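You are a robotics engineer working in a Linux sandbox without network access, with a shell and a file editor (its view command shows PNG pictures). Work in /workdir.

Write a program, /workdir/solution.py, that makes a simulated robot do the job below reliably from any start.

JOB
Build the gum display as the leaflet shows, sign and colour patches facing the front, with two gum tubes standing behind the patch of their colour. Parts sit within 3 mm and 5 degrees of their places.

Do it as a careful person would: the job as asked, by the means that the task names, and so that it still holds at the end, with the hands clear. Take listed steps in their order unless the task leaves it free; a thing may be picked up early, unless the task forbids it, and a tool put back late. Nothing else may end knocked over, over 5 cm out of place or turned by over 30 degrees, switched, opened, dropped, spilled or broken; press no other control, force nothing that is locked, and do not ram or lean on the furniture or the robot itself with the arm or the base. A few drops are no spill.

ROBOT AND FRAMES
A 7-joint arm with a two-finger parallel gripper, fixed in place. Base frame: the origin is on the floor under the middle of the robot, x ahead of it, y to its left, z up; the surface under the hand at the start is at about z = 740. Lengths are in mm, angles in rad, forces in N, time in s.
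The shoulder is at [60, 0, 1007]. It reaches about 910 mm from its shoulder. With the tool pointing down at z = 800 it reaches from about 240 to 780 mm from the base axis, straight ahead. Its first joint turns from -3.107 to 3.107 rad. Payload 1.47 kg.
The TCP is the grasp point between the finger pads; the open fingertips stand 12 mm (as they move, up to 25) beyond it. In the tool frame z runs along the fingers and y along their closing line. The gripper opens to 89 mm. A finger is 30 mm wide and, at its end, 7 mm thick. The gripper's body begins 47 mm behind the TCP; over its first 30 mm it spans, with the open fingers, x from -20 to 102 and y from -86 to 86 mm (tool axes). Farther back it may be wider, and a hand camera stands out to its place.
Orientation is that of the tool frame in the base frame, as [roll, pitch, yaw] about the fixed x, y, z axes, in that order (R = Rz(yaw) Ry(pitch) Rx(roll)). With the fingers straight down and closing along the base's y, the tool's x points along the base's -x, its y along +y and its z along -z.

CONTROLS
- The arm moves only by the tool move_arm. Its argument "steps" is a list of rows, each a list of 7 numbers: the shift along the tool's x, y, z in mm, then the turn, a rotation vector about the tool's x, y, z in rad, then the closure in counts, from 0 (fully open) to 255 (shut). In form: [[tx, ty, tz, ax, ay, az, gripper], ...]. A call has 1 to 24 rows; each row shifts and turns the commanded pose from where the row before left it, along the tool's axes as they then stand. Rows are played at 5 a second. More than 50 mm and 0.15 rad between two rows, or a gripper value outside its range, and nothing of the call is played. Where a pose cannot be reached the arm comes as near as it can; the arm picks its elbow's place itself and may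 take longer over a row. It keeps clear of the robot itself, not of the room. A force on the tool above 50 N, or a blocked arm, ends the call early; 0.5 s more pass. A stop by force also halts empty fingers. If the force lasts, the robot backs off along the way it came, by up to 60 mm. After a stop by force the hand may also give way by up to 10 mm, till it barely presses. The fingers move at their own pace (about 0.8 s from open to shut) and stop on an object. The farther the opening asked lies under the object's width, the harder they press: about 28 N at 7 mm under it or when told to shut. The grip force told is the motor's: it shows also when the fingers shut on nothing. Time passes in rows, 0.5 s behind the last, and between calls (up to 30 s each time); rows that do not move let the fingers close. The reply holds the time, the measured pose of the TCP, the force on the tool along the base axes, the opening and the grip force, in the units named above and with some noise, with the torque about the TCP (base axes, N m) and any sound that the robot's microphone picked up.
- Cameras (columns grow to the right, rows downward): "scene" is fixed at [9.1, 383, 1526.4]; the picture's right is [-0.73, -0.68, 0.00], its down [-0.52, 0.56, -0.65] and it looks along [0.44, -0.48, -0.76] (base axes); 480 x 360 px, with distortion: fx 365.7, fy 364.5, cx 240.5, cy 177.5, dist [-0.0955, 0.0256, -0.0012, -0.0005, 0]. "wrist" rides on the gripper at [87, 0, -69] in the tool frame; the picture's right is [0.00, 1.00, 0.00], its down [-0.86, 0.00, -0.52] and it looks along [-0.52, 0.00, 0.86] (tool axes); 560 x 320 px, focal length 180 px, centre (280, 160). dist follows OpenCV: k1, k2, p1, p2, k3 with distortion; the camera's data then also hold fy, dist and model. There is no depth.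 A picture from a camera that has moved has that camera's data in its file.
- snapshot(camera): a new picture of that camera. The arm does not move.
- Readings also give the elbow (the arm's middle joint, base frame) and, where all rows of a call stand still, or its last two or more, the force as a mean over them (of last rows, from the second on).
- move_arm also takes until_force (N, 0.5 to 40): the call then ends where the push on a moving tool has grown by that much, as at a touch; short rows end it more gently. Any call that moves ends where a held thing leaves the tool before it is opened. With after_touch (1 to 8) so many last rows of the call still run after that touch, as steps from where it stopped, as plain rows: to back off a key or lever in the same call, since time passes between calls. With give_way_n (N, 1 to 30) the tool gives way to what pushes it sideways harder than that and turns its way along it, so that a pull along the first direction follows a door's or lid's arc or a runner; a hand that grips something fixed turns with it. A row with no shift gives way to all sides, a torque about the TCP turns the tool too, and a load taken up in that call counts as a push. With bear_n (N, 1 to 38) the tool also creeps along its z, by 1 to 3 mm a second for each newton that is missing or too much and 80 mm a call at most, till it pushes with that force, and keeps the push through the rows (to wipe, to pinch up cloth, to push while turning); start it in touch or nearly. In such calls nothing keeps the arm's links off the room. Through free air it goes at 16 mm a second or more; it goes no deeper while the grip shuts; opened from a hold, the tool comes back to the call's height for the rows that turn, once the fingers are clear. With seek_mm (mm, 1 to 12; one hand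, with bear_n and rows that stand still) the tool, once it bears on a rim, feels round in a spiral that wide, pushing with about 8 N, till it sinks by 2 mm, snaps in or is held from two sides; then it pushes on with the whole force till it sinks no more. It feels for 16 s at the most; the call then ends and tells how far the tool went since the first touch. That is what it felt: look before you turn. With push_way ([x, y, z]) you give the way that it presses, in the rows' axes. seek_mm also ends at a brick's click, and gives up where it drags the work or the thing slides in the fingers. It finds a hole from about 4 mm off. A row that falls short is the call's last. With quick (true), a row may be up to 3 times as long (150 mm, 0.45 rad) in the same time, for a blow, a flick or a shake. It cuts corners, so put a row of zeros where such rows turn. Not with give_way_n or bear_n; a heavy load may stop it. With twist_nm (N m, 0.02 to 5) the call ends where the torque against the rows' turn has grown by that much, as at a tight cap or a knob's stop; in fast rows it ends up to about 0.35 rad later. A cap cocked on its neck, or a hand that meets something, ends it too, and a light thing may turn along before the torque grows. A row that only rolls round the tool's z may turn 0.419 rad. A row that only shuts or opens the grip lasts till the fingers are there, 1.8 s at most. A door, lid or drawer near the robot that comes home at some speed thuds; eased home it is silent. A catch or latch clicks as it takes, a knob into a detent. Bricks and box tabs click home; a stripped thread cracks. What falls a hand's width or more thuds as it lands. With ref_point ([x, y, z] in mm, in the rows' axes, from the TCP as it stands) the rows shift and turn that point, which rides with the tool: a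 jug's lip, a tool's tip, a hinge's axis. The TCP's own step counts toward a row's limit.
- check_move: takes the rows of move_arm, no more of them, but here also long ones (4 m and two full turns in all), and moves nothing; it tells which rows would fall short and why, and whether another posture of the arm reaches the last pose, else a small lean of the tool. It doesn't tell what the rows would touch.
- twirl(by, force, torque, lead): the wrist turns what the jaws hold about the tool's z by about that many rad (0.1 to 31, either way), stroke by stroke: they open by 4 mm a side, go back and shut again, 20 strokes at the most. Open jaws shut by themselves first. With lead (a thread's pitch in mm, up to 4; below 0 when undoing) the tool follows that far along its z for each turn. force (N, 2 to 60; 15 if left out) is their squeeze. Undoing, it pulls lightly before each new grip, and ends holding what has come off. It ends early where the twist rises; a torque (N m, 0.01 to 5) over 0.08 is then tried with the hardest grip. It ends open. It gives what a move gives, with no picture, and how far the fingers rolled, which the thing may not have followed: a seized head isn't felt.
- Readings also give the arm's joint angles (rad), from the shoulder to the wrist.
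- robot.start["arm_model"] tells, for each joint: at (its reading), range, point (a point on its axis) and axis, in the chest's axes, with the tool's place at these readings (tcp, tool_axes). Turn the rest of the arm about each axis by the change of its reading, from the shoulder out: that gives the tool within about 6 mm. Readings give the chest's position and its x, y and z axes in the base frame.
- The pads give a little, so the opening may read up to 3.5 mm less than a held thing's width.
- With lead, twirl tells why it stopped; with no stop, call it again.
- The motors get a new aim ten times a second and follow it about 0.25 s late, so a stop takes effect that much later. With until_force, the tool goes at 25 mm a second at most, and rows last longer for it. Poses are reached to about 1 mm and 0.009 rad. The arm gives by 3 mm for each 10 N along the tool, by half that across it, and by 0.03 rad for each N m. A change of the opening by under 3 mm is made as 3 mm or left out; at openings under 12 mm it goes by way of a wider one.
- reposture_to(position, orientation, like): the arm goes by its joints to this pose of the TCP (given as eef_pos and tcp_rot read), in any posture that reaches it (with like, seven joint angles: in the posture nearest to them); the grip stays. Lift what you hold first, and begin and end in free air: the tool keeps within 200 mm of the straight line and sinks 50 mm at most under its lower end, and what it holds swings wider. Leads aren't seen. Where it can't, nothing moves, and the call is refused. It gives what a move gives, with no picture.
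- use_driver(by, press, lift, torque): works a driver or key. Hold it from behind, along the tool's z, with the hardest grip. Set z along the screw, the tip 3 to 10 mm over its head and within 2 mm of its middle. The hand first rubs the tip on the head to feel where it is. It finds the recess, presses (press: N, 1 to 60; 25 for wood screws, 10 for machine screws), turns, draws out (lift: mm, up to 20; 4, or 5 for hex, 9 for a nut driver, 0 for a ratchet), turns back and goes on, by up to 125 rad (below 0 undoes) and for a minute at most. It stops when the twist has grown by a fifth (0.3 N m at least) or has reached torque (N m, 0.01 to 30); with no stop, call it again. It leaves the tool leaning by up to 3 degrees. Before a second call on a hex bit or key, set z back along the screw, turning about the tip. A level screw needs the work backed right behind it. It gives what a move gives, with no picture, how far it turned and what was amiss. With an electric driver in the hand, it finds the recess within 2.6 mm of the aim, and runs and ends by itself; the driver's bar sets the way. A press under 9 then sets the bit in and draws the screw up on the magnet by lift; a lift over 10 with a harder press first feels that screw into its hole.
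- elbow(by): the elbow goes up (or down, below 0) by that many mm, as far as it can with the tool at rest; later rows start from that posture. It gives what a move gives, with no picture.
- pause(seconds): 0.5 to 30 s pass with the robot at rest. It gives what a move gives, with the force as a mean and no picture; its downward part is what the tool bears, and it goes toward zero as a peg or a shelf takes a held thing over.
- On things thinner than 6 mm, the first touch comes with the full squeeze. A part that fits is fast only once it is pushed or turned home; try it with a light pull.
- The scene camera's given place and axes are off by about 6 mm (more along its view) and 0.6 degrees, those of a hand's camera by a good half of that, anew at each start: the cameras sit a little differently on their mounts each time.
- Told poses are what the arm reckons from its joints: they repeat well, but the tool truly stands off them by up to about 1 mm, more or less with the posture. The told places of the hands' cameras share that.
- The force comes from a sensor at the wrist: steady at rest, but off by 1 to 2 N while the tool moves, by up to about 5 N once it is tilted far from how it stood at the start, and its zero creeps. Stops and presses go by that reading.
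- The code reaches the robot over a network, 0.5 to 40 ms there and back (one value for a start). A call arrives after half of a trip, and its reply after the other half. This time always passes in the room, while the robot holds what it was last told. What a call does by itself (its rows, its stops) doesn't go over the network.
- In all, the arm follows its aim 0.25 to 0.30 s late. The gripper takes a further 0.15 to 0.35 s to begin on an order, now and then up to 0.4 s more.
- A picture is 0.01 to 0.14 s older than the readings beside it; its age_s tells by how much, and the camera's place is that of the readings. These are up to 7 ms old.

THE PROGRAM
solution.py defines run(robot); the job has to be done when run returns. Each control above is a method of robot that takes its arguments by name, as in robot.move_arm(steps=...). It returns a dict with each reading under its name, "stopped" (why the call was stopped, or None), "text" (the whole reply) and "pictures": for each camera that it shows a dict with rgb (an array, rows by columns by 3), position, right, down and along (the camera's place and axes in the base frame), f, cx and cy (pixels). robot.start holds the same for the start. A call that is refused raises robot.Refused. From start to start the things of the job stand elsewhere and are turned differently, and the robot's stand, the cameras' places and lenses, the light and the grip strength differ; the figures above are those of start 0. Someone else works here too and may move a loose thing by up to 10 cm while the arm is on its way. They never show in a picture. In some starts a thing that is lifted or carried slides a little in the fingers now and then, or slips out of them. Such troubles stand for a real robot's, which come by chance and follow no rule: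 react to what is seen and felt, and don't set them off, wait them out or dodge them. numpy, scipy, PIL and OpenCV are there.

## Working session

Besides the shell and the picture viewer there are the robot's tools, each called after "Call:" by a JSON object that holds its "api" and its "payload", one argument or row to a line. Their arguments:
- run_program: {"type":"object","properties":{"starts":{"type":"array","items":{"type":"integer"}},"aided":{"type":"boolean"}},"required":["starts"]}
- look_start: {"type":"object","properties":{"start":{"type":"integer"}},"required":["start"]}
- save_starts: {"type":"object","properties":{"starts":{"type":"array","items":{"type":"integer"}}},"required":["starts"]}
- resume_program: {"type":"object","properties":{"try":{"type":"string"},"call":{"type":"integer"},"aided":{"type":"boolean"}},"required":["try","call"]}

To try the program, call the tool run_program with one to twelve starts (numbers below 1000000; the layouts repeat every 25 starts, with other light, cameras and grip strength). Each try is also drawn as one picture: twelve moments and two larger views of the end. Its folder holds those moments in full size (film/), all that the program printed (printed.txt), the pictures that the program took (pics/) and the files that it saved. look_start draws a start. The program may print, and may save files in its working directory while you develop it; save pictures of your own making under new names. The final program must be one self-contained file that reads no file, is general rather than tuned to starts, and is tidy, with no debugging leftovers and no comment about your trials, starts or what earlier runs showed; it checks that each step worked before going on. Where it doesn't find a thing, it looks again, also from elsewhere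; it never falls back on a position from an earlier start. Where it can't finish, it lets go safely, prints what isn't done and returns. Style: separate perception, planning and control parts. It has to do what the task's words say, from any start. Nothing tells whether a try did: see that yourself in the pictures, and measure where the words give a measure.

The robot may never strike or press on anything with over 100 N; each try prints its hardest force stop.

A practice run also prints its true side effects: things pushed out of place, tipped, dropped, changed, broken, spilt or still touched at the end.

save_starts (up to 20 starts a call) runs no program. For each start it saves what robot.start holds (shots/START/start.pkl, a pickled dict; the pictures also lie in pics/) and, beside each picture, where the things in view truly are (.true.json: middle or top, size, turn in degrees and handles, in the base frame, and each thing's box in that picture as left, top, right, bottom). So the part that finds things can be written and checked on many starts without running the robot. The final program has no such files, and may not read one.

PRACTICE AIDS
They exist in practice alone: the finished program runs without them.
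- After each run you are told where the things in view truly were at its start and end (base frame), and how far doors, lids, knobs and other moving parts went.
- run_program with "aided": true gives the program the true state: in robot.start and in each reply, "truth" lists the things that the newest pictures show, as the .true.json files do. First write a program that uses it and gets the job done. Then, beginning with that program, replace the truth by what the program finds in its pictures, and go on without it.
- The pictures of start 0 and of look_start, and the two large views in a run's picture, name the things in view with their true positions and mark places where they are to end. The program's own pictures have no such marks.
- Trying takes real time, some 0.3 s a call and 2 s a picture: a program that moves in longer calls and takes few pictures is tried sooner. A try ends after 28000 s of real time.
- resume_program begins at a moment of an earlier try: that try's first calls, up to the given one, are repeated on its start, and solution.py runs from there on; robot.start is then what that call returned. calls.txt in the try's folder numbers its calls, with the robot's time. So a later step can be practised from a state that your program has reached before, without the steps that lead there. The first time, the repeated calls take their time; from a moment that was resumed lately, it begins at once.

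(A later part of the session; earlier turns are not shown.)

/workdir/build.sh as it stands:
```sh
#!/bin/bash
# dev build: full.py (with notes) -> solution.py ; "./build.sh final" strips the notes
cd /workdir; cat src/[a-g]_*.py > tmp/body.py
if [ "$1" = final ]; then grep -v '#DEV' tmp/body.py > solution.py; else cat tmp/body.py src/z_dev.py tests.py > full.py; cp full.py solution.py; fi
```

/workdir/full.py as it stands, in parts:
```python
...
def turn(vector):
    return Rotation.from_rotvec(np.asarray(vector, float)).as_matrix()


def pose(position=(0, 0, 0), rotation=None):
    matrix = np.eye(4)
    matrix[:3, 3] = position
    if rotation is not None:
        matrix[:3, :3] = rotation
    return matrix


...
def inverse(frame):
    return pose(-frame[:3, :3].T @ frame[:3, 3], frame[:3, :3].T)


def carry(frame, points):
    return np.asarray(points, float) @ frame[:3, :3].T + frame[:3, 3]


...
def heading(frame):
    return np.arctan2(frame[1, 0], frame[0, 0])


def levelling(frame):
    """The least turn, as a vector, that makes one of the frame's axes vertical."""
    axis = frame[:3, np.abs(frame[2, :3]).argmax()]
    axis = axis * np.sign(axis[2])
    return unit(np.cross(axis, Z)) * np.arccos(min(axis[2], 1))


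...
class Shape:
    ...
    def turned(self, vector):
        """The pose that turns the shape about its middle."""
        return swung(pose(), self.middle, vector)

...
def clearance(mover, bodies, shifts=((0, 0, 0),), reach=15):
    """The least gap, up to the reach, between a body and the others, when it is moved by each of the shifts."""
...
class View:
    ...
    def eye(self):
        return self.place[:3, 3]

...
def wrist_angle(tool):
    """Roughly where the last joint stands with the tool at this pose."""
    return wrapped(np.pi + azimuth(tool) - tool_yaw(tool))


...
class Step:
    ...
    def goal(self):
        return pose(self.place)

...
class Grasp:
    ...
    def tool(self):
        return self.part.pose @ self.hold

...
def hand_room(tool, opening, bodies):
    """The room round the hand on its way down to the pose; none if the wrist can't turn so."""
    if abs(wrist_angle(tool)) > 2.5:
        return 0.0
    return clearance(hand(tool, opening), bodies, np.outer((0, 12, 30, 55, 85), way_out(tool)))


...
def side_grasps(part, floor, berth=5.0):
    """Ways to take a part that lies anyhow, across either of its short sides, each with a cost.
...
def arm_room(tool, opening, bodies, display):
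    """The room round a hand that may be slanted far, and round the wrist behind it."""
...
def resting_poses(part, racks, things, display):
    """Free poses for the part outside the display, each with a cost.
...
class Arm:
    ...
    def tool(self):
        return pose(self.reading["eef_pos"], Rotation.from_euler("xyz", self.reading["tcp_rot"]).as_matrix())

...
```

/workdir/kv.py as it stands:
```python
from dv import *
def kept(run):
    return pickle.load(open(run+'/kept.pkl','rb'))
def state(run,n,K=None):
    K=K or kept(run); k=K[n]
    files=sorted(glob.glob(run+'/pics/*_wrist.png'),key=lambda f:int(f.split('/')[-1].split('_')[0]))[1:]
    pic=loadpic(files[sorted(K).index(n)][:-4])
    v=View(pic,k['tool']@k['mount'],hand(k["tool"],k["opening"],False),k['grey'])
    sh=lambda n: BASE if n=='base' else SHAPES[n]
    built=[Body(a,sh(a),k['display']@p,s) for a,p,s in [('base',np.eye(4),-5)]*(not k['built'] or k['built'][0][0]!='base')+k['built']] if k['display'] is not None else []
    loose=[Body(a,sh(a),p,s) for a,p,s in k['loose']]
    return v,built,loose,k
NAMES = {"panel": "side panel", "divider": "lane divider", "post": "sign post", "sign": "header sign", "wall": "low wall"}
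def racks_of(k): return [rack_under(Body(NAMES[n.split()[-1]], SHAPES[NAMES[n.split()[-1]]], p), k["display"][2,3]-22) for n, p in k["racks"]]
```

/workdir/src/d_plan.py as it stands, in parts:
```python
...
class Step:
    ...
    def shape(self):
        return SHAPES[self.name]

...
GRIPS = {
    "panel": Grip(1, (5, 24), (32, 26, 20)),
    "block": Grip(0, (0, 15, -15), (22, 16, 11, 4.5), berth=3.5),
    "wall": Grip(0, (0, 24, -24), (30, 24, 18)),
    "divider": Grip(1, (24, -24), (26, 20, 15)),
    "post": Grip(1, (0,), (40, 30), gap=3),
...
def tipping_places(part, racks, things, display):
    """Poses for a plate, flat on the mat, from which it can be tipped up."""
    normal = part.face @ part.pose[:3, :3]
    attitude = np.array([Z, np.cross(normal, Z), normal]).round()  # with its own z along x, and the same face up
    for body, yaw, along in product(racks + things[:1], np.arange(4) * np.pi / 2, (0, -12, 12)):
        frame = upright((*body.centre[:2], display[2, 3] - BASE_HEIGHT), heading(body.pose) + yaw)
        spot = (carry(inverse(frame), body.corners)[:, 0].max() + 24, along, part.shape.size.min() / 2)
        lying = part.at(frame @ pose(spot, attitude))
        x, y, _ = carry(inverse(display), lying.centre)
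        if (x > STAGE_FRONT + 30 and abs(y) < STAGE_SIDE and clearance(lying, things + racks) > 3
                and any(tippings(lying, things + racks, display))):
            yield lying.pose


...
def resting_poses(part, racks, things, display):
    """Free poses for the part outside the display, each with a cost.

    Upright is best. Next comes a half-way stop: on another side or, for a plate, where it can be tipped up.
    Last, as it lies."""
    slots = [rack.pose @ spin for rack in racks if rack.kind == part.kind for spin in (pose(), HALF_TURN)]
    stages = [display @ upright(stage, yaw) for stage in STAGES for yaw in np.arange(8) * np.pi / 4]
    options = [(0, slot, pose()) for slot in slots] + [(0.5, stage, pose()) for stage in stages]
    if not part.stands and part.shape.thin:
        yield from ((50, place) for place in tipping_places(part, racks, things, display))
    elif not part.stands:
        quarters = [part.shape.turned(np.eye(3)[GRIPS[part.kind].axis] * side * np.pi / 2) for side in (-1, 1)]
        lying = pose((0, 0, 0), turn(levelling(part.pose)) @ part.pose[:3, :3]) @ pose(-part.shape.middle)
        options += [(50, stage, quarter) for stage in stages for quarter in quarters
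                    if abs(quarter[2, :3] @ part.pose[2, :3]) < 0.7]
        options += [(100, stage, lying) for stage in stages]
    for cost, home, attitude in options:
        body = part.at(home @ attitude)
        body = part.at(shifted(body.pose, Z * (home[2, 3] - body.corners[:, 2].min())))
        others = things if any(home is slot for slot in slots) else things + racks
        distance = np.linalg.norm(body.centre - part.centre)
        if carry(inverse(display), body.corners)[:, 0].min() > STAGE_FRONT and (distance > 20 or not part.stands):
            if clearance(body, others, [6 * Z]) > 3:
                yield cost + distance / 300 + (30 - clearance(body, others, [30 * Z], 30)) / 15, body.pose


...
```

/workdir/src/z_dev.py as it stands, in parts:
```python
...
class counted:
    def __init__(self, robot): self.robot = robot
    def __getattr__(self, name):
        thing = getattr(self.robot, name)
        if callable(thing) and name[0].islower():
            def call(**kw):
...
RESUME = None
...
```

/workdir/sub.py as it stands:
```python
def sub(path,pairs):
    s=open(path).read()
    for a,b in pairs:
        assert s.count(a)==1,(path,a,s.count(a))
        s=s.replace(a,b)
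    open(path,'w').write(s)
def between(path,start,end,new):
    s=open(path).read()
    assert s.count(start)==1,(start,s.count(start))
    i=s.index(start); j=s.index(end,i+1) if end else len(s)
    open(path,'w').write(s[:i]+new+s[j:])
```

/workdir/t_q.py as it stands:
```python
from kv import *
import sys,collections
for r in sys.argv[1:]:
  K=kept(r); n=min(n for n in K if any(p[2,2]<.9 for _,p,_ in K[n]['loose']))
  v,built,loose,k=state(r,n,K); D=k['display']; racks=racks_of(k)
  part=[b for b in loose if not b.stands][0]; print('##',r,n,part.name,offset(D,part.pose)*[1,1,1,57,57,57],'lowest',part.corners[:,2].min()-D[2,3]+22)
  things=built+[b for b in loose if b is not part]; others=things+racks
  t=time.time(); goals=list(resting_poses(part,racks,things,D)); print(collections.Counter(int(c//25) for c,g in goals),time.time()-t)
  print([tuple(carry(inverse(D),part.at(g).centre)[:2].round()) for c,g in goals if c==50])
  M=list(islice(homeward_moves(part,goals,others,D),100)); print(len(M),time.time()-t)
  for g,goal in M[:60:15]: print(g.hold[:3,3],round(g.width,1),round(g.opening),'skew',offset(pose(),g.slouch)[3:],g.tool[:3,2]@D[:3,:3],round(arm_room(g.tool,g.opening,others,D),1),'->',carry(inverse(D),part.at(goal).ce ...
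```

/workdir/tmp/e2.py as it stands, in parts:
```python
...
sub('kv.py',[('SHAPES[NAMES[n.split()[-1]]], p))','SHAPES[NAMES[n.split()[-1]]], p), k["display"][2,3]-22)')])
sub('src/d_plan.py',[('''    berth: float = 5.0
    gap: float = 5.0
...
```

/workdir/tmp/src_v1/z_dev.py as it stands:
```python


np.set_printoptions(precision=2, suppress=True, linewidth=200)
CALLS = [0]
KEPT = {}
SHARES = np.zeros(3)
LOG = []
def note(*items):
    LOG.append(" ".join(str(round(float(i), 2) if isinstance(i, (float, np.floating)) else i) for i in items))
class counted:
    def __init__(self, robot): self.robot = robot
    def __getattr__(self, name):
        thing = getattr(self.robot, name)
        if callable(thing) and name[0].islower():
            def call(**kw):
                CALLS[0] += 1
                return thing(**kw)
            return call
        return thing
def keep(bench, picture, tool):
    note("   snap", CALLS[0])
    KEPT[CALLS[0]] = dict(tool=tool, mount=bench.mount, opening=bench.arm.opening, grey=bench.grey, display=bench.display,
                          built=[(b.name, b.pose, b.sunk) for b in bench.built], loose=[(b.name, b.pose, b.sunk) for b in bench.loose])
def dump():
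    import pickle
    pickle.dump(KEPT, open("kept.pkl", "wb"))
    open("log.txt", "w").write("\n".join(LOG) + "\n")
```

```bash
cd /workdir && export OMP_NUM_THREADS=1 OPENBLAS_NUM_THREADS=1 && cat > t_q3.py <<'EOF'
from kv import *
import sys,collections
r=sys.argv[1]
K=kept(r); n=min(n for n in K if any(p[2,2]<.9 for _,p,_ in K[n]['loose']))
v,built,loose,k=state(r,n,K); D=k['display']; racks=racks_of(k)
part=[b for b in loose if not b.stands][0]
things=built+[b for b in loose if b is not part]; others=things+racks
print('D',D[:3,3],np.degrees(heading(D)))
for b in others:
    c=clearance(part,[b],reach=60)
    if c<60: 
        P=carry(inverse(D),b.corners)+[0,0,22]; print(b.name,round(c,1),P.min(0),P.max(0))
P=carry(inverse(D),part.corners)+[0,0,22]; print(P.min(0),P.max(0))
goals=[g for c,g in resting_poses(part,racks,things,D) if 49<c<60]
mat=D[2,3]-22
for c,g in side_grasps(part,mat+16):
    room=arm_room(g.tool,g.opening,others,D)
    if room>0.3:
        print(round(c,2),g.hold[:3,3],round(g.width),round(room,1),round(hand_room(g.tool,g.opening,[part]),1),(g.tool[:3,2]@D[:3,:3]),round(wrist_angle(g.tool),1),'|',[(round(float(arm_room(goal@g.hold,g.opening,others,D)),1),round(float(wrist_angle(goal@g.hold)),1)) for goal in goals[::3]])
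EOF
python t_q3.py runs/040_start214
```

```text
D [451.51 388.88 770.53] 45.256360005975644
base 23.3 [ -72.  -113.7    0. ] [ 93.  113.7  22. ]
side panel 40.1 [-62.  -97.5   8. ] [ 62.  -92.5 106. ]
step block 53.5 [  5. -88.  22.] [43. 88. 50.]
tall wall 32.3 [  45.5 -108.    22. ] [ 50.5 108.   96. ]
medium wall 42.7 [  -2.5 -108.    22. ] [  2.5 108.   86. ]
low wall 53.1 [ -50.5 -108.    22. ] [-45.5 108.   68. ]
purple gum tube 48.5 [-154.01 -237.61    0.17] [-120.54 -204.12   76.19]
teal gum tube 47.0 [-153.93 -169.35    0.31] [-120.45 -135.83   76.34]
rack of a panel 0.0 [ -92.43 -209.53    0.  ] [  65.65 -170.22   16.  ]
rack of a divider 23.3 [ -90.65 -286.03    0.  ] [  63.49 -246.5    16.  ]
rack of a divider 0.0 [ -91.   -172.04    0.  ] [  63.33 -131.73   16.  ]
rack of a divider 7.1 [ -90.58 -248.28    0.  ] [  63.77 -207.87   16.  ]
[ -73.02 -192.41   16.02] [  47.44 -142.     21.02]
0.77 [-40.   -22.58  15.5 ] 31 1.3 4.2 [-0. -0. -1.] -0.4 | [(0.0, 3.1), (0.0, 3.1), (0.0, 3.1), (-3.2, -1.8)]
2.31 [-46.91 -25.78  14.14] 28 1.2 3.1 [ 0.26  0.01 -0.97] -0.4 | [(0.0, 3.1), (0.0, 3.1), (0.0, 3.1), (-13.3, -1.8)]
3.75 [-55.59 -27.01  13.16] 26 1.0 3.9 [ 0.5   0.01 -0.87] -0.4 | [(0.0, 3.1), (-1.3, 3.1), (0.0, 3.1), (-13.0, -1.8)]
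3.75 [-24.57 -26.73  15.86] 32 1.3 4.0 [-0.5  -0.01 -0.87] -0.4 | [(0.0, 3.1), (0.0, 3.1), (0.0, 3.1), (-5.5, -1.7)]
2.31 [-33.13 -25.63  15.6 ] 31 1.3 4.3 [-0.26 -0.01 -0.97] -0.4 | [(0.0, 3.1), (0.0, 3.1), (0.0, 3.1), (-2.5, -1.8)]
0.52 [-20.   -22.31  17.5 ] 35 1.5 4.2 [-0. -0. -1.] -0.4 | [(0.0, 3.1), (0.0, 3.1), (0.0, 3.1), (-2.4, -1.7)]
1.54 [-26.85 -25.57  16.14] 32 1.4 3.1 [ 0.26  0.01 -0.97] -0.4 | [(0.0, 3.1), (0.0, 3.1), (0.0, 3.1), (-2.7, -1.7)]
2.58 [-35.51 -26.86  15.08] 30 1.0 3.9 [ 0.5   0.01 -0.87] -0.4 | [(0.0, 3.1), (0.0, 3.1), (0.0, 3.1), (-10.7, -1.8)]
1.54 [-13.2  -25.36  17.6 ] 35 1.5 4.1 [-0.26 -0.01 -0.97] -0.4 | [(0.0, 3.1), (0.0, 3.1), (0.0, 3.1), (-1.9, -1.7)]
0.26 [  0.   -21.95  19.5 ] 39 1.7 4.3 [-0. -0. -1.] -0.4 | [(0.0, 3.1), (0.0, 3.1), (0.0, 3.1), (-1.7, -1.7)]
0.77 [ -6.77 -25.28  18.14] 36 1.5 3.2 [ 0.26  0.01 -0.97] -0.4 | [(0.0, 3.1), (0.0, 3.1), (0.0, 3.1), (-1.8, -1.7)]
1.29 [-15.38 -26.64  17.08] 34 1.3 3.8 [ 0.5   0.01 -0.87] -0.4 | [(0.0, 3.1), (0.0, 3.1), (0.0, 3.1), (-6.5, -1.7)]
1.54 [ 13.32 -24.92  20.14] 40 0.7 3.3 [ 0.26  0.01 -0.97] -0.4 | [(0.0, 3.1), (0.0, 3.1), (0.0, 3.1), (-1.5, -1.7)]
2.58 [  4.79 -26.35  19.08] 38 1.5 4.0 [ 0.5   0.01 -0.87] -0.4 | [(0.0, 3.1), (0.0, 3.1), (0.0, 3.1), (-6.5, -1.7)]
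4.29 [ 14.64 -25.36  20.51] 41 0.6 4.3 [ 0.71  0.01 -0.71] -0.4 | [(0.0, 3.1), (0.0, 3.1), (0.0, 3.1), (-14.0, -1.7)]
```

```bash
cd /workdir && export OMP_NUM_THREADS=1 OPENBLAS_NUM_THREADS=1 && python - <<'EOF'
from sub import *
sub('src/d_plan.py',[
("""    for body, yaw, along in product(racks + things[:1], np.arange(4) * np.pi / 2, (0, -12, 12)):
""","""    for body, yaw, (run, along) in product(racks + things[:1], np.arange(4) * np.pi / 2, ((24, 0), (40, -12), (40, 12))):
"""),
("""[:, 0].max() + 24, along,""","""[:, 0].max() + run, along,"""),
("""    if not part.stands and part.shape.thin:
        yield from ((50, place) for place in tipping_places(part, racks, things, display))
    elif not part.stands:
        quarters = [part.shape.turned(np.eye(3)[GRIPS[part.kind].axis] * side * np.pi / 2) for side in (-1, 1)]
        lying = pose((0, 0, 0), turn(levelling(part.pose)) @ part.pose[:3, :3]) @ pose(-part.shape.middle)
        options += [(50, stage, quarter) for stage in stages for quarter in quarters
                    if abs(quarter[2, :3] @ part.pose[2, :3]) < 0.7]
        options += [(100, stage, lying) for stage in stages]
""","""    if not part.stands and part.shape.thin:
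        yield from ((50, place) for place in tipping_places(part, racks, things, display))
    elif not part.stands:
        quarters = [part.shape.turned(np.eye(3)[GRIPS[part.kind].axis] * side * np.pi / 2) for side in (-1, 1)]
        options += [(50, stage, quarter) for stage in stages for quarter in quarters
                    if abs(quarter[2, :3] @ part.pose[2, :3]) < 0.7]
    if not part.stands:
        lying = pose((0, 0, 0), turn(levelling(part.pose)) @ part.pose[:3, :3]) @ pose(-part.shape.middle)
        options += [(100, stage, lying) for stage in stages]
"""),
])
EOF
./build.sh && python t_q.py runs/040_start214; grep -n "DROPPED\|unwound\|snap" runs/040_start214/log.txt | sed -n '/DROPPED/,+3p'; grep -n "DROPPED\|unwound\|snap" runs/040_start200/log.txt | sed -n '/DROPPED/,+3p'; sed -n '288,296p' runs/040_start214/calls.txt | cut -c1-150;  sed -n '296,304p' runs/040_start200/calls.txt | cut -c1-150
```

```text
## runs/040_start214 297 lane divider [ -12.55 -191.2    -3.48  -89.53   -0.91    0.91] lowest 16.02413214088483
Counter({0: 34, 2: 9, 4: 9}) 1.3659584522247314
[(np.float64(-176.0), np.float64(29.0)), (np.float64(-188.0), np.float64(13.0)), (np.float64(-164.0), np.float64(13.0)), (np.float64(-139.0), np.float64(29.0)), (np.float64(-151.0), np.float64(13.0)), (np.float64(-215.0), np.float64(29.0)), (np.float64(-203.0), np.float64(13.0)), (np.float64(-120.0), np.float64(0.0)), (np.float64(-136.0), np.float64(12.0))]
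45 4.04805064201355
[  0.   -21.98  19.5 ] 39.0 49 skew [0. 0. 0.] [-0. -0. -1.] 1.7 -> [-136.    12.   -19.5] [ 0.  0. -1.]
[-20.   -22.33  17.5 ] 35.0 45 skew [0. 0. 0.] [-0. -0. -1.] 1.6 -> [-160.     0.   -19.5] [-0.  0. -1.]
[-26.86 -25.59  16.14] 32.3 42 skew [0. 0. 0.] [ 0.26  0.01 -0.97] 1.4 -> [-160.     0.   -19.5] [ 0.01 -0.26 -0.97]
286:DROPPED at [533.6 332.  929.7] from [604.23 218.53 752.61]
287:unwound [0.565, -0.37, 0.061, 2.086, 0.023, 1.422, 0.066] None
289:   snap 281
290:   snap 284
260:DROPPED at [468.1 -60.  931.1] from [ 483.74 -198.03  753.48]
262:unwound [-0.131, -0.403, -0.017, 2.112, -0.005, 1.428, -0.017] None
263:   snap 247
264:   snap 250
410:DROPPED at [ 487.  -227.4  930. ] from [ 482.97 -274.83  753.4 ]
412:unwound [-0.426, -0.384, -0.068, 2.096, -0.021, 1.426, -0.049] None
413:   snap 319
414:   snap 322
288 430.6 s check_move
289 435.2 s move_arm
290 435.2 s snapshot
291 441.8 s check_move
292 444.2 s move_arm
293 447.1 s reposture_to
294 450.6 s check_move
295 450.7 s check_move
296 454.2 s move_arm
296 466.1 s check_move
297 470.7 s move_arm
298 470.7 s snapshot
299 478.4 s check_move
300 480.8 s move_arm
301 483.8 s reposture_to
302 487.3 s check_move
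303 487.3 s check_move
304 490.3 s move_arm
```

```bash
cd /workdir && printf 'TESTS = []\nRESUME = ("040_start214", 293, 1)\n' > tests.py && ./build.sh
```

```text
(no output)
```

Call:
{"api": "resume_program", "payload": {
  "try": "040_start214",
  "call": 293,
  "aided": true
}}

```text
start 214: the program crashed; ended at 447 s after 0 calls; force stops 0; side effects: none; picture: runs/041_start214/film.png
truly, at the start (base frame, mm): side panel middle [578.0, 245.0, 802.0], turned -45.0 degrees; side panel middle [658.0, 165.0, 802.0], turned -45.0 degrees; step block middle [267.0, 528.0, 763.0], turned -45.0 degrees; low wall middle [158.0, 380.0, 776.0], turned -45.0 degrees; medium wall middle [211.0, 433.0, 785.0], turned -45.0 degrees; tall wall middle [184.0, 407.0, 790.0], turned -45.0 degrees; lane divider middle [551.0, 272.0, 777.0], turned -45.0 degrees; lane divider middle [605.0, 219.0, 777.0], turned -45.0 degrees; lane divider middle [631.0, 192.0, 777.0], turned -45.0 degrees; sign post middle [293.0, 612.0, 820.0], turned -45.0 degrees; sign post middle [350.0, 555.0, 820.0], turned -45.0 degrees; header sign middle [238.0, 460.0, 789.0], turned -45.0 degrees; teal gum tube middle [464.0, 184.0, 787.0], turned -10.0 degrees; teal gum tube middle [464.0, 88.0, 787.0], turned -61.0 degrees; orange gum tube middle [560.0, 88.0, 787.0], turned 24.0 degrees; orange gum tube middle [356.0, 198.0, 787.0], turned -28.0 degrees
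truly, at the end (base frame, mm): side panel middle [520.0, 322.0, 806.0], turned -45.0 degrees; side panel middle [385.0, 456.0, 806.0], turned -45.0 degrees; step block middle [469.0, 406.0, 785.0], turned -45.0 degrees; low wall middle [418.0, 355.0, 794.0], turned -45.0 degrees; medium wall middle [453.0, 389.0, 803.0], turned -45.0 degrees; tall wall middle [486.0, 423.0, 808.0], turned -45.0 degrees; lane divider middle [419.0, 422.0, 825.0], turned -45.0 degrees; lane divider middle [561.0, 262.0, 767.0], turned -42.0 degrees; lane divider middle [631.0, 192.0, 777.0], turned -45.0 degrees; sign post middle [293.0, 612.0, 820.0], turned -45.0 degrees; sign post middle [350.0, 555.0, 820.0], turned -45.0 degrees; header sign middle [238.0, 460.0, 789.0], turned -45.0 degrees; teal gum tube middle [464.0, 184.0, 787.0], turned -10.0 degrees; teal gum tube middle [464.0, 88.0, 787.0], turned -61.0 degrees; orange gum tube middle [560.0, 88.0, 787.0], turned 24.0 degrees; orange gum tube middle [356.0, 198.0, 787.0], turned -28.0 degrees
Traceback (most recent call last):
  File "solution.py", line 2426, in run
    job = Job(robot)
  File "solution.py", line 2038, in __init__
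    self.bench = Bench(robot, self.arm)
                 ~~~~~^^^^^^^^^^^^^^^^^
  File "solution.py", line 1763, in __init__
    self.mount = inverse(arm.tool) @ told_place(robot.start["pictures"]["wrist"])
                                                ~~~~~~~~~~~~~~~~~~~~~~~^^^^^^^^^
KeyError: 'wrist'
```

```bash
cd /workdir && python - <<'EOF'
from sub import *
sub('src/z_dev.py',[("""    def __init__(self, robot): self.robot = robot
""","""    def __init__(self, robot):
        self.robot = robot
        if RESUME: self.start = {**robot.start, "pictures": robot.snapshot(camera="wrist")["pictures"]}
""")])
EOF
./build.sh
```

```text
(no output)
```

Call:
{"api": "resume_program", "payload": {
  "try": "040_start214",
  "call": 293,
  "aided": true
}}

```text
start 214: the program ran to its end; ended at 818 s after 194 calls; force stops 0; side effects: none; picture: runs/042_start214/film.png
truly, at the start (base frame, mm): side panel middle [578.0, 245.0, 802.0], turned -45.0 degrees; side panel middle [658.0, 165.0, 802.0], turned -45.0 degrees; step block middle [267.0, 528.0, 763.0], turned -45.0 degrees; low wall middle [158.0, 380.0, 776.0], turned -45.0 degrees; medium wall middle [211.0, 433.0, 785.0], turned -45.0 degrees; tall wall middle [184.0, 407.0, 790.0], turned -45.0 degrees; lane divider middle [551.0, 272.0, 777.0], turned -45.0 degrees; lane divider middle [605.0, 219.0, 777.0], turned -45.0 degrees; lane divider middle [631.0, 192.0, 777.0], turned -45.0 degrees; sign post middle [293.0, 612.0, 820.0], turned -45.0 degrees; sign post middle [350.0, 555.0, 820.0], turned -45.0 degrees; header sign middle [238.0, 460.0, 789.0], turned -45.0 degrees; teal gum tube middle [464.0, 184.0, 787.0], turned -10.0 degrees; teal gum tube middle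 [464.0, 88.0, 787.0], turned -61.0 degrees; orange gum tube middle [560.0, 88.0, 787.0], turned 24.0 degrees; orange gum tube middle [356.0, 198.0, 787.0], turned -28.0 degrees
truly, at the end (base frame, mm): side panel middle [520.0, 322.0, 806.0], turned -45.0 degrees; side panel middle [386.0, 457.0, 806.0], turned -45.0 degrees; step block middle [469.0, 406.0, 785.0], turned -45.0 degrees; low wall middle [419.0, 355.0, 794.0], turned -45.0 degrees; medium wall middle [453.0, 389.0, 803.0], turned -45.0 degrees; tall wall middle [487.0, 423.0, 808.0], turned -45.0 degrees; lane divider middle [419.0, 423.0, 825.0], turned -45.0 degrees; lane divider middle [389.0, 348.0, 773.0], turned 45.0 degrees; lane divider middle [631.0, 192.0, 777.0], turned -45.0 degrees; sign post middle [293.0, 612.0, 820.0], turned -45.0 degrees; sign post middle [350.0, 555.0, 820.0], turned -45.0 degrees; header sign middle [238.0, 460.0, 789.0], turned -45.0 degrees; teal gum tube middle [464.0, 184.0, 787.0], turned -10.0 degrees; teal gum tube middle [464.0, 88.0, 787.0], turned -61.0 degrees; orange gum tube middle [560.0, 88.0, 787.0], turned 24.0 degrees; orange gum tube middle [390.0, 227.0, 787.0], turned -12.0 degrees
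lane divider: things had to be moved before it could be taken the right way
lane divider: the fingers did not close on it
lane divider: things had to be moved before it could be taken the right way
lane divider: things had to be moved before it could be taken the right way
lane divider: things had to be moved before it could be taken the right way
Stopped: the hand has no room to take the lane divider.
Not in place: lane divider, lane divider, sign post, sign post, header sign, teal gum tube, orange gum tube, purple gum tube, white gum tube, teal gum tube, orange gum tube, purple gum tube, white gum tube.
```

```bash
cd /workdir && cut -c1-230 runs/042_start214/log.txt | grep -v "^   snap\|unwound" | head -120
```

```text
===== lane divider [ 0.  0. 30.] call 293
grasp 298 [  0.   -21.98  19.5 ] width 39.0 from [-0. -0. -1.] to [ 0.  0. -1.] [-0.7  -0.71  0.  ] 
   see lane divider [ 0.35 -0.07  0.03 -0.21 -0.43 -2.04] 0.97 82 83 [0.96 0.97 0.98]
   see purple gum tube [-0.08  0.7   0.    0.23  0.03  0.  ] 0.72 14 14 [0.5  0.94 0.94]
   see white gum tube [0. 0. 0. 0. 0. 0.] 0.0 0 0 [0.5  0.94 0.94]
   see teal gum tube [ 0.41  0.92  0.   -0.28  0.04  0.  ] 0.73 27 27 [0.5  0.97 0.97]
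   see orange gum tube [0. 0. 0. 0. 0. 0.] 0.0 0 0 [0.5  0.97 0.97]
   at grasp [-0.47  0.31 -0.54 -1.81  0.43  0.06]
   closed 38.8 26.8 [0.4, 0.7, 2.6]
   held [-0.02 -0.19  0.08 -1.76 -0.45 -2.2 ] 0.85 143
   held [-0.06 -0.19  0.06 -1.16 -0.23  0.16] 0.94 152
   line up 0.54
   stopped: 318 stopped in row 6: touch [351.5 303.9 773.7] [-0.3, 0.2, 0.8] 38.8
   gap 0.26 [-0.3, 0.2, 0.8] [-0.54  0.42 -0.26  3.32  0.88 -0.29]
   opened 49.0 48.9 [ 0.57  0.21  0.23  2.43 -0.1   0.51 -1.49]
SETBACK things had to be moved before it could be taken the right way
    guess [347.34 301.98 752.06] [-0.71 -0.71 -0.02] 0.84
    guess [355.63 310.32 751.78] [0.55 0.83 0.02] 0.83
    guess [354.22 310.5  756.99] [0.52 0.78 0.35] 0.8
    guess [346.37 301.82 752.85] [-0.67 -0.66 -0.34] 0.74
    guess [348.88 302.47 757.26] [-0.66 -0.67  0.34] 0.71
    guess [349.17 300.37 757.39] [-0.59 -0.5  -0.63] 0.69
    guess [357.8  311.69 770.4 ] [-0.13 -0.14  0.98] 0.69
    guess [353.   309.35 765.2 ] [0.43 0.62 0.66] 0.66
    guess [347.72 303.75 768.06] [0.28 0.41 0.87] 0.66
    guess [348.88 300.22 763.03] [-0.45 -0.29 -0.84] 0.65
    fallen [347.6  301.11 751.23] [-0.71 -0.71 -0.02] 0.98 165 166
    fallen [631.07 191.8  776.53] [0. 0. 1.] 0.0 0 0
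    fallen [549.65 272.14 776.53] [0. 0. 1.] 0.0 0 200
    fallen [605.96 216.49 777.02] [-0.01 -0.05  1.  ] 0.04 8 231
    fallen [347.6  301.11 751.23] [-0.71 -0.71 -0.02] 0.98 165 166
    fallen [355.49 310.57 751.24] [0.55 0.83 0.03] 0.6 122 168
    fallen [355.46 310.27 753.09] [0.55 0.83 0.13] 0.69 150 195
    fallen [347.61 301.09 751.19] [-0.7  -0.71 -0.05] 0.96 155 158
    fallen [347.6  301.12 751.48] [-0.71 -0.71 -0.  ] 0.96 165 168
    fallen [347.59 301.06 751.27] [-0.7 -0.7 -0.1] 0.97 190 192
    fallen [359.32 311.11 778.77] [-0.17 -0.27  0.95] 0.32 54 171
    fallen [354.25 309.29 760.94] [0.5  0.74 0.45] 0.61 110 167
    fallen [347.73 302.78 770.47] [0.27 0.38 0.88] 0.36 79 219
    fallen [347.51 300.74 753.28] [-0.67 -0.67 -0.33] 0.87 155 167
    fallen [440.8  458.02 774.53] [0. 0. 1.] 0.08 0 11
    fallen [430.79 451.99 786.56] [-0.  0.  1.] 0.1 0 8
    fallen [426.68 448.19 792.66] [-0.  0.  1.] 0.05 2 60
    fallen [476.01 470.32 820.07] [0.06 0.01 1.  ] 0.25 12 50
    rise -0.24
    tilt 5.85 190 164
found lane divider [-111.66   11.92  -16.82  -73.35  -73.62   66.03] [347.59 301.06 751.27]
grasp 341 [  0.   -24.08  19.5 ] width 39.0 from [ 0.07  0.08 -0.99] to [ 0.  0. -1.] [-0.7  -0.71  0.  ] 
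   see lane divider [-0.5  -0.39 -0.01 -0.04  0.27  0.78] 0.86 77 82 [0.79 0.97 0.93]
   see orange gum tube [0. 0. 0. 0. 0. 0.] 0.0 0 0 [0.79 0.97 0.93]
   see white gum tube [ 0.18  0.29  0.   -0.08 -0.01  0.  ] 0.62 24 32 [0.5  0.74 0.74]
   see teal gum tube [0. 0. 0. 0. 0. 0.] 0.0 0 0 [0.5  0.74 0.74]
   see white gum tube [-0.02 -0.14 -0.   -0.04  0.01  0.  ] 0.61 4 5 [0.5  0.71 0.71]
   at grasp [-0.51  0.3   0.09 -1.84 -2.18  0.78]
   stopped: 346 stopped in row 2: the held thing left the tool [348.9 302.3 777.9] [-0.2, 0.6, 1.1] 0.0
   closed 0.0 21.9 [-0.2, 0.6, 1.1]
   opened 49.0 48.9 [ 0.9   0.15 -0.08  2.53  0.04  0.36 -1.58]
move error [ 0.23 -0.07  1.83  2.11  2.49 -2.93]
SETBACK the fingers did not close on it
    guess [358.63 315.24 751.93] [-0.72 -0.7   0.02] 0.85
    guess [367.12 323.17 751.47] [0.57 0.82 0.02] 0.84
    guess [365.77 321.58 759.07] [0.51 0.74 0.43] 0.78
    guess [358.04 314.37 753.27] [-0.67 -0.64 -0.38] 0.74
    guess [360.04 316.26 757.19] [-0.68 -0.64  0.36] 0.72
    guess [368.74 322.46 770.82] [-0.18 -0.21  0.96] 0.68
    guess [361.15 312.85 759.95] [-0.57 -0.4  -0.72] 0.68
    guess [357.5  315.46 768.88] [0.23 0.34 0.91] 0.66
    guess [365.42 318.03 760.48] [-0.29 -0.03 -0.96] 0.65
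    guess [361.17 315.68 768.48] [0.27 0.36 0.89] 0.64
    fallen [345.13 300.79 751.7 ] [-0.71 -0.71 -0.04] 0.15 27 148
    fallen [631.07 191.8  776.53] [0. 0. 1.] 0.0 0 0
    fallen [549.65 272.14 776.53] [0. 0. 1.] 0.01 0 196
    fallen [605.59 216.88 777.89] [-0.   -0.04  1.  ] 0.04 9 231
    fallen [358.64 314.32 751.41] [-0.72 -0.69 -0.01] 0.97 164 166
    fallen [366.78 323.47 751.86] [0.57 0.82 0.04] 0.62 121 166
    fallen [366.8  323.37 752.87] [0.57 0.82 0.09] 0.62 126 172
    fallen [358.59 314.29 751.44] [-0.72 -0.69 -0.04] 0.96 167 170
    fallen [358.62 314.33 751.55] [-0.72 -0.69  0.01] 0.97 166 168
    fallen [366.67 321.45 774.81] [-0.32 -0.31  0.89] 0.33 65 197
    fallen [358.54 314.28 751.44] [-0.72 -0.69 -0.11] 0.96 159 162
    fallen [358.18 315.09 770.37] [0.24 0.33 0.91] 0.32 72 197
    fallen [365.67 316.73 776.95] [-0.29  0.04 -0.96] 0.17 44 257
    fallen [360.99 314.19 772.82] [0.22 0.38 0.9 ] 0.25 72 232
    fallen [439.91 456.53 774.53] [0. 0. 1.] 0.09 0 9
    fallen [429.89 450.5  786.55] [-0.  0.  1.] 0.12 0 6
    fallen [429.72 446.82 792.23] [ 0.02 -0.03  1.  ] 0.2 4 23
    fallen [461.16 459.49 817.32] [ 0.09 -0.05  0.99] 0.33 12 38
    rise -0.52
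    tilt 0.34 166 166
found lane divider [-94.32  12.9  -19.49 -69.93 -68.27  68.27] [358.65 314.34 751.04]
   stopped: 371 stopped in row 24: touch [332.5 288.5 772.9] [-0.2, 0.5, 0.8] 0.0
   floor 0.09 [-0.2, 0.5, 0.8]
   floor 1.39 [0.0, 0.2, 0.6]
   stopped: 374 stopped in row 13: touch [354.8 310.9 773.6] [-1.6, -0.2, 0.8] 0.0
   wall -0.63 [-1.6, -0.2, 0.8]
   arc 0.25 [-0.13 -2.11] [-7.01  0.8 ] 
   arc 0.5 [-0.14  0.74] [-5.14  2.1 ] 
   arc 0.75 [0.34 2.26] [-3.67  3.6 ] 
   arc 1.0 [2.56 2.51] [-1.77  3.7 ] 
   arc 1.25 [4.5  1.34] [-0.3  5.1] 
   arc 1.5 [ 4.05 -0.71] [-3.11  6.3 ] 
SETBACK things had to be moved before it could be taken the right way
move error [-0.39  1.32 -3.6   0.    2.   -0.  ]
    guess [387.63 346.88 772.93] [ 0.01 -0.04  1.  ] 0.78
    guess [387.37 347.42 761.32] [-0.13  0.14 -0.98] 0.75
    guess [396.01 339.17 760.01] [-0.18  0.17 -0.97] 0.67
    guess [397.38 338.18 772.16] [ 0.02 -0.01  1.  ] 0.66
    guess [408.68 326.42 770.58] [-0.   -0.01  1.  ] 0.59
    guess [377.62 356.99 771.91] [-0.02 -0.02  1.  ] 0.59
    guess [363.7  371.15 774.81] [ 0.04 -0.05  1.  ] 0.57
    guess [386.47 347.34 774.36] [-0.28  0.29 -0.91] 0.57
    guess [388.39 345.18 786.79] [ 0.13 -0.21  0.97] 0.56
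    guess [404.97 329.51 761.28] [-0.11  0.09 -0.99] 0.56
    fallen [388.91 347.01 772.83] [ 0.   -0.02  1.  ] 0.88 161 171
    fallen [631.07 191.8  776.53] [0. 0. 1.] 0.0 0 0
    fallen [549.65 272.14 776.53] [0. 0. 1.] 0.01 0 184
    fallen [609.17 214.88 782.2 ] [0.09 0.07 0.99] 0.11 24 212
    fallen [388.89 347.04 772.82] [ 0.   -0.02  1.  ] 0.88 161 171
    fallen [385.92 350.42 760.28] [-0.09  0.11 -0.99] 0.53 106 131
    fallen [393.71 342.37 760.08] [-0.12  0.14 -0.98] 0.53 116 139
```

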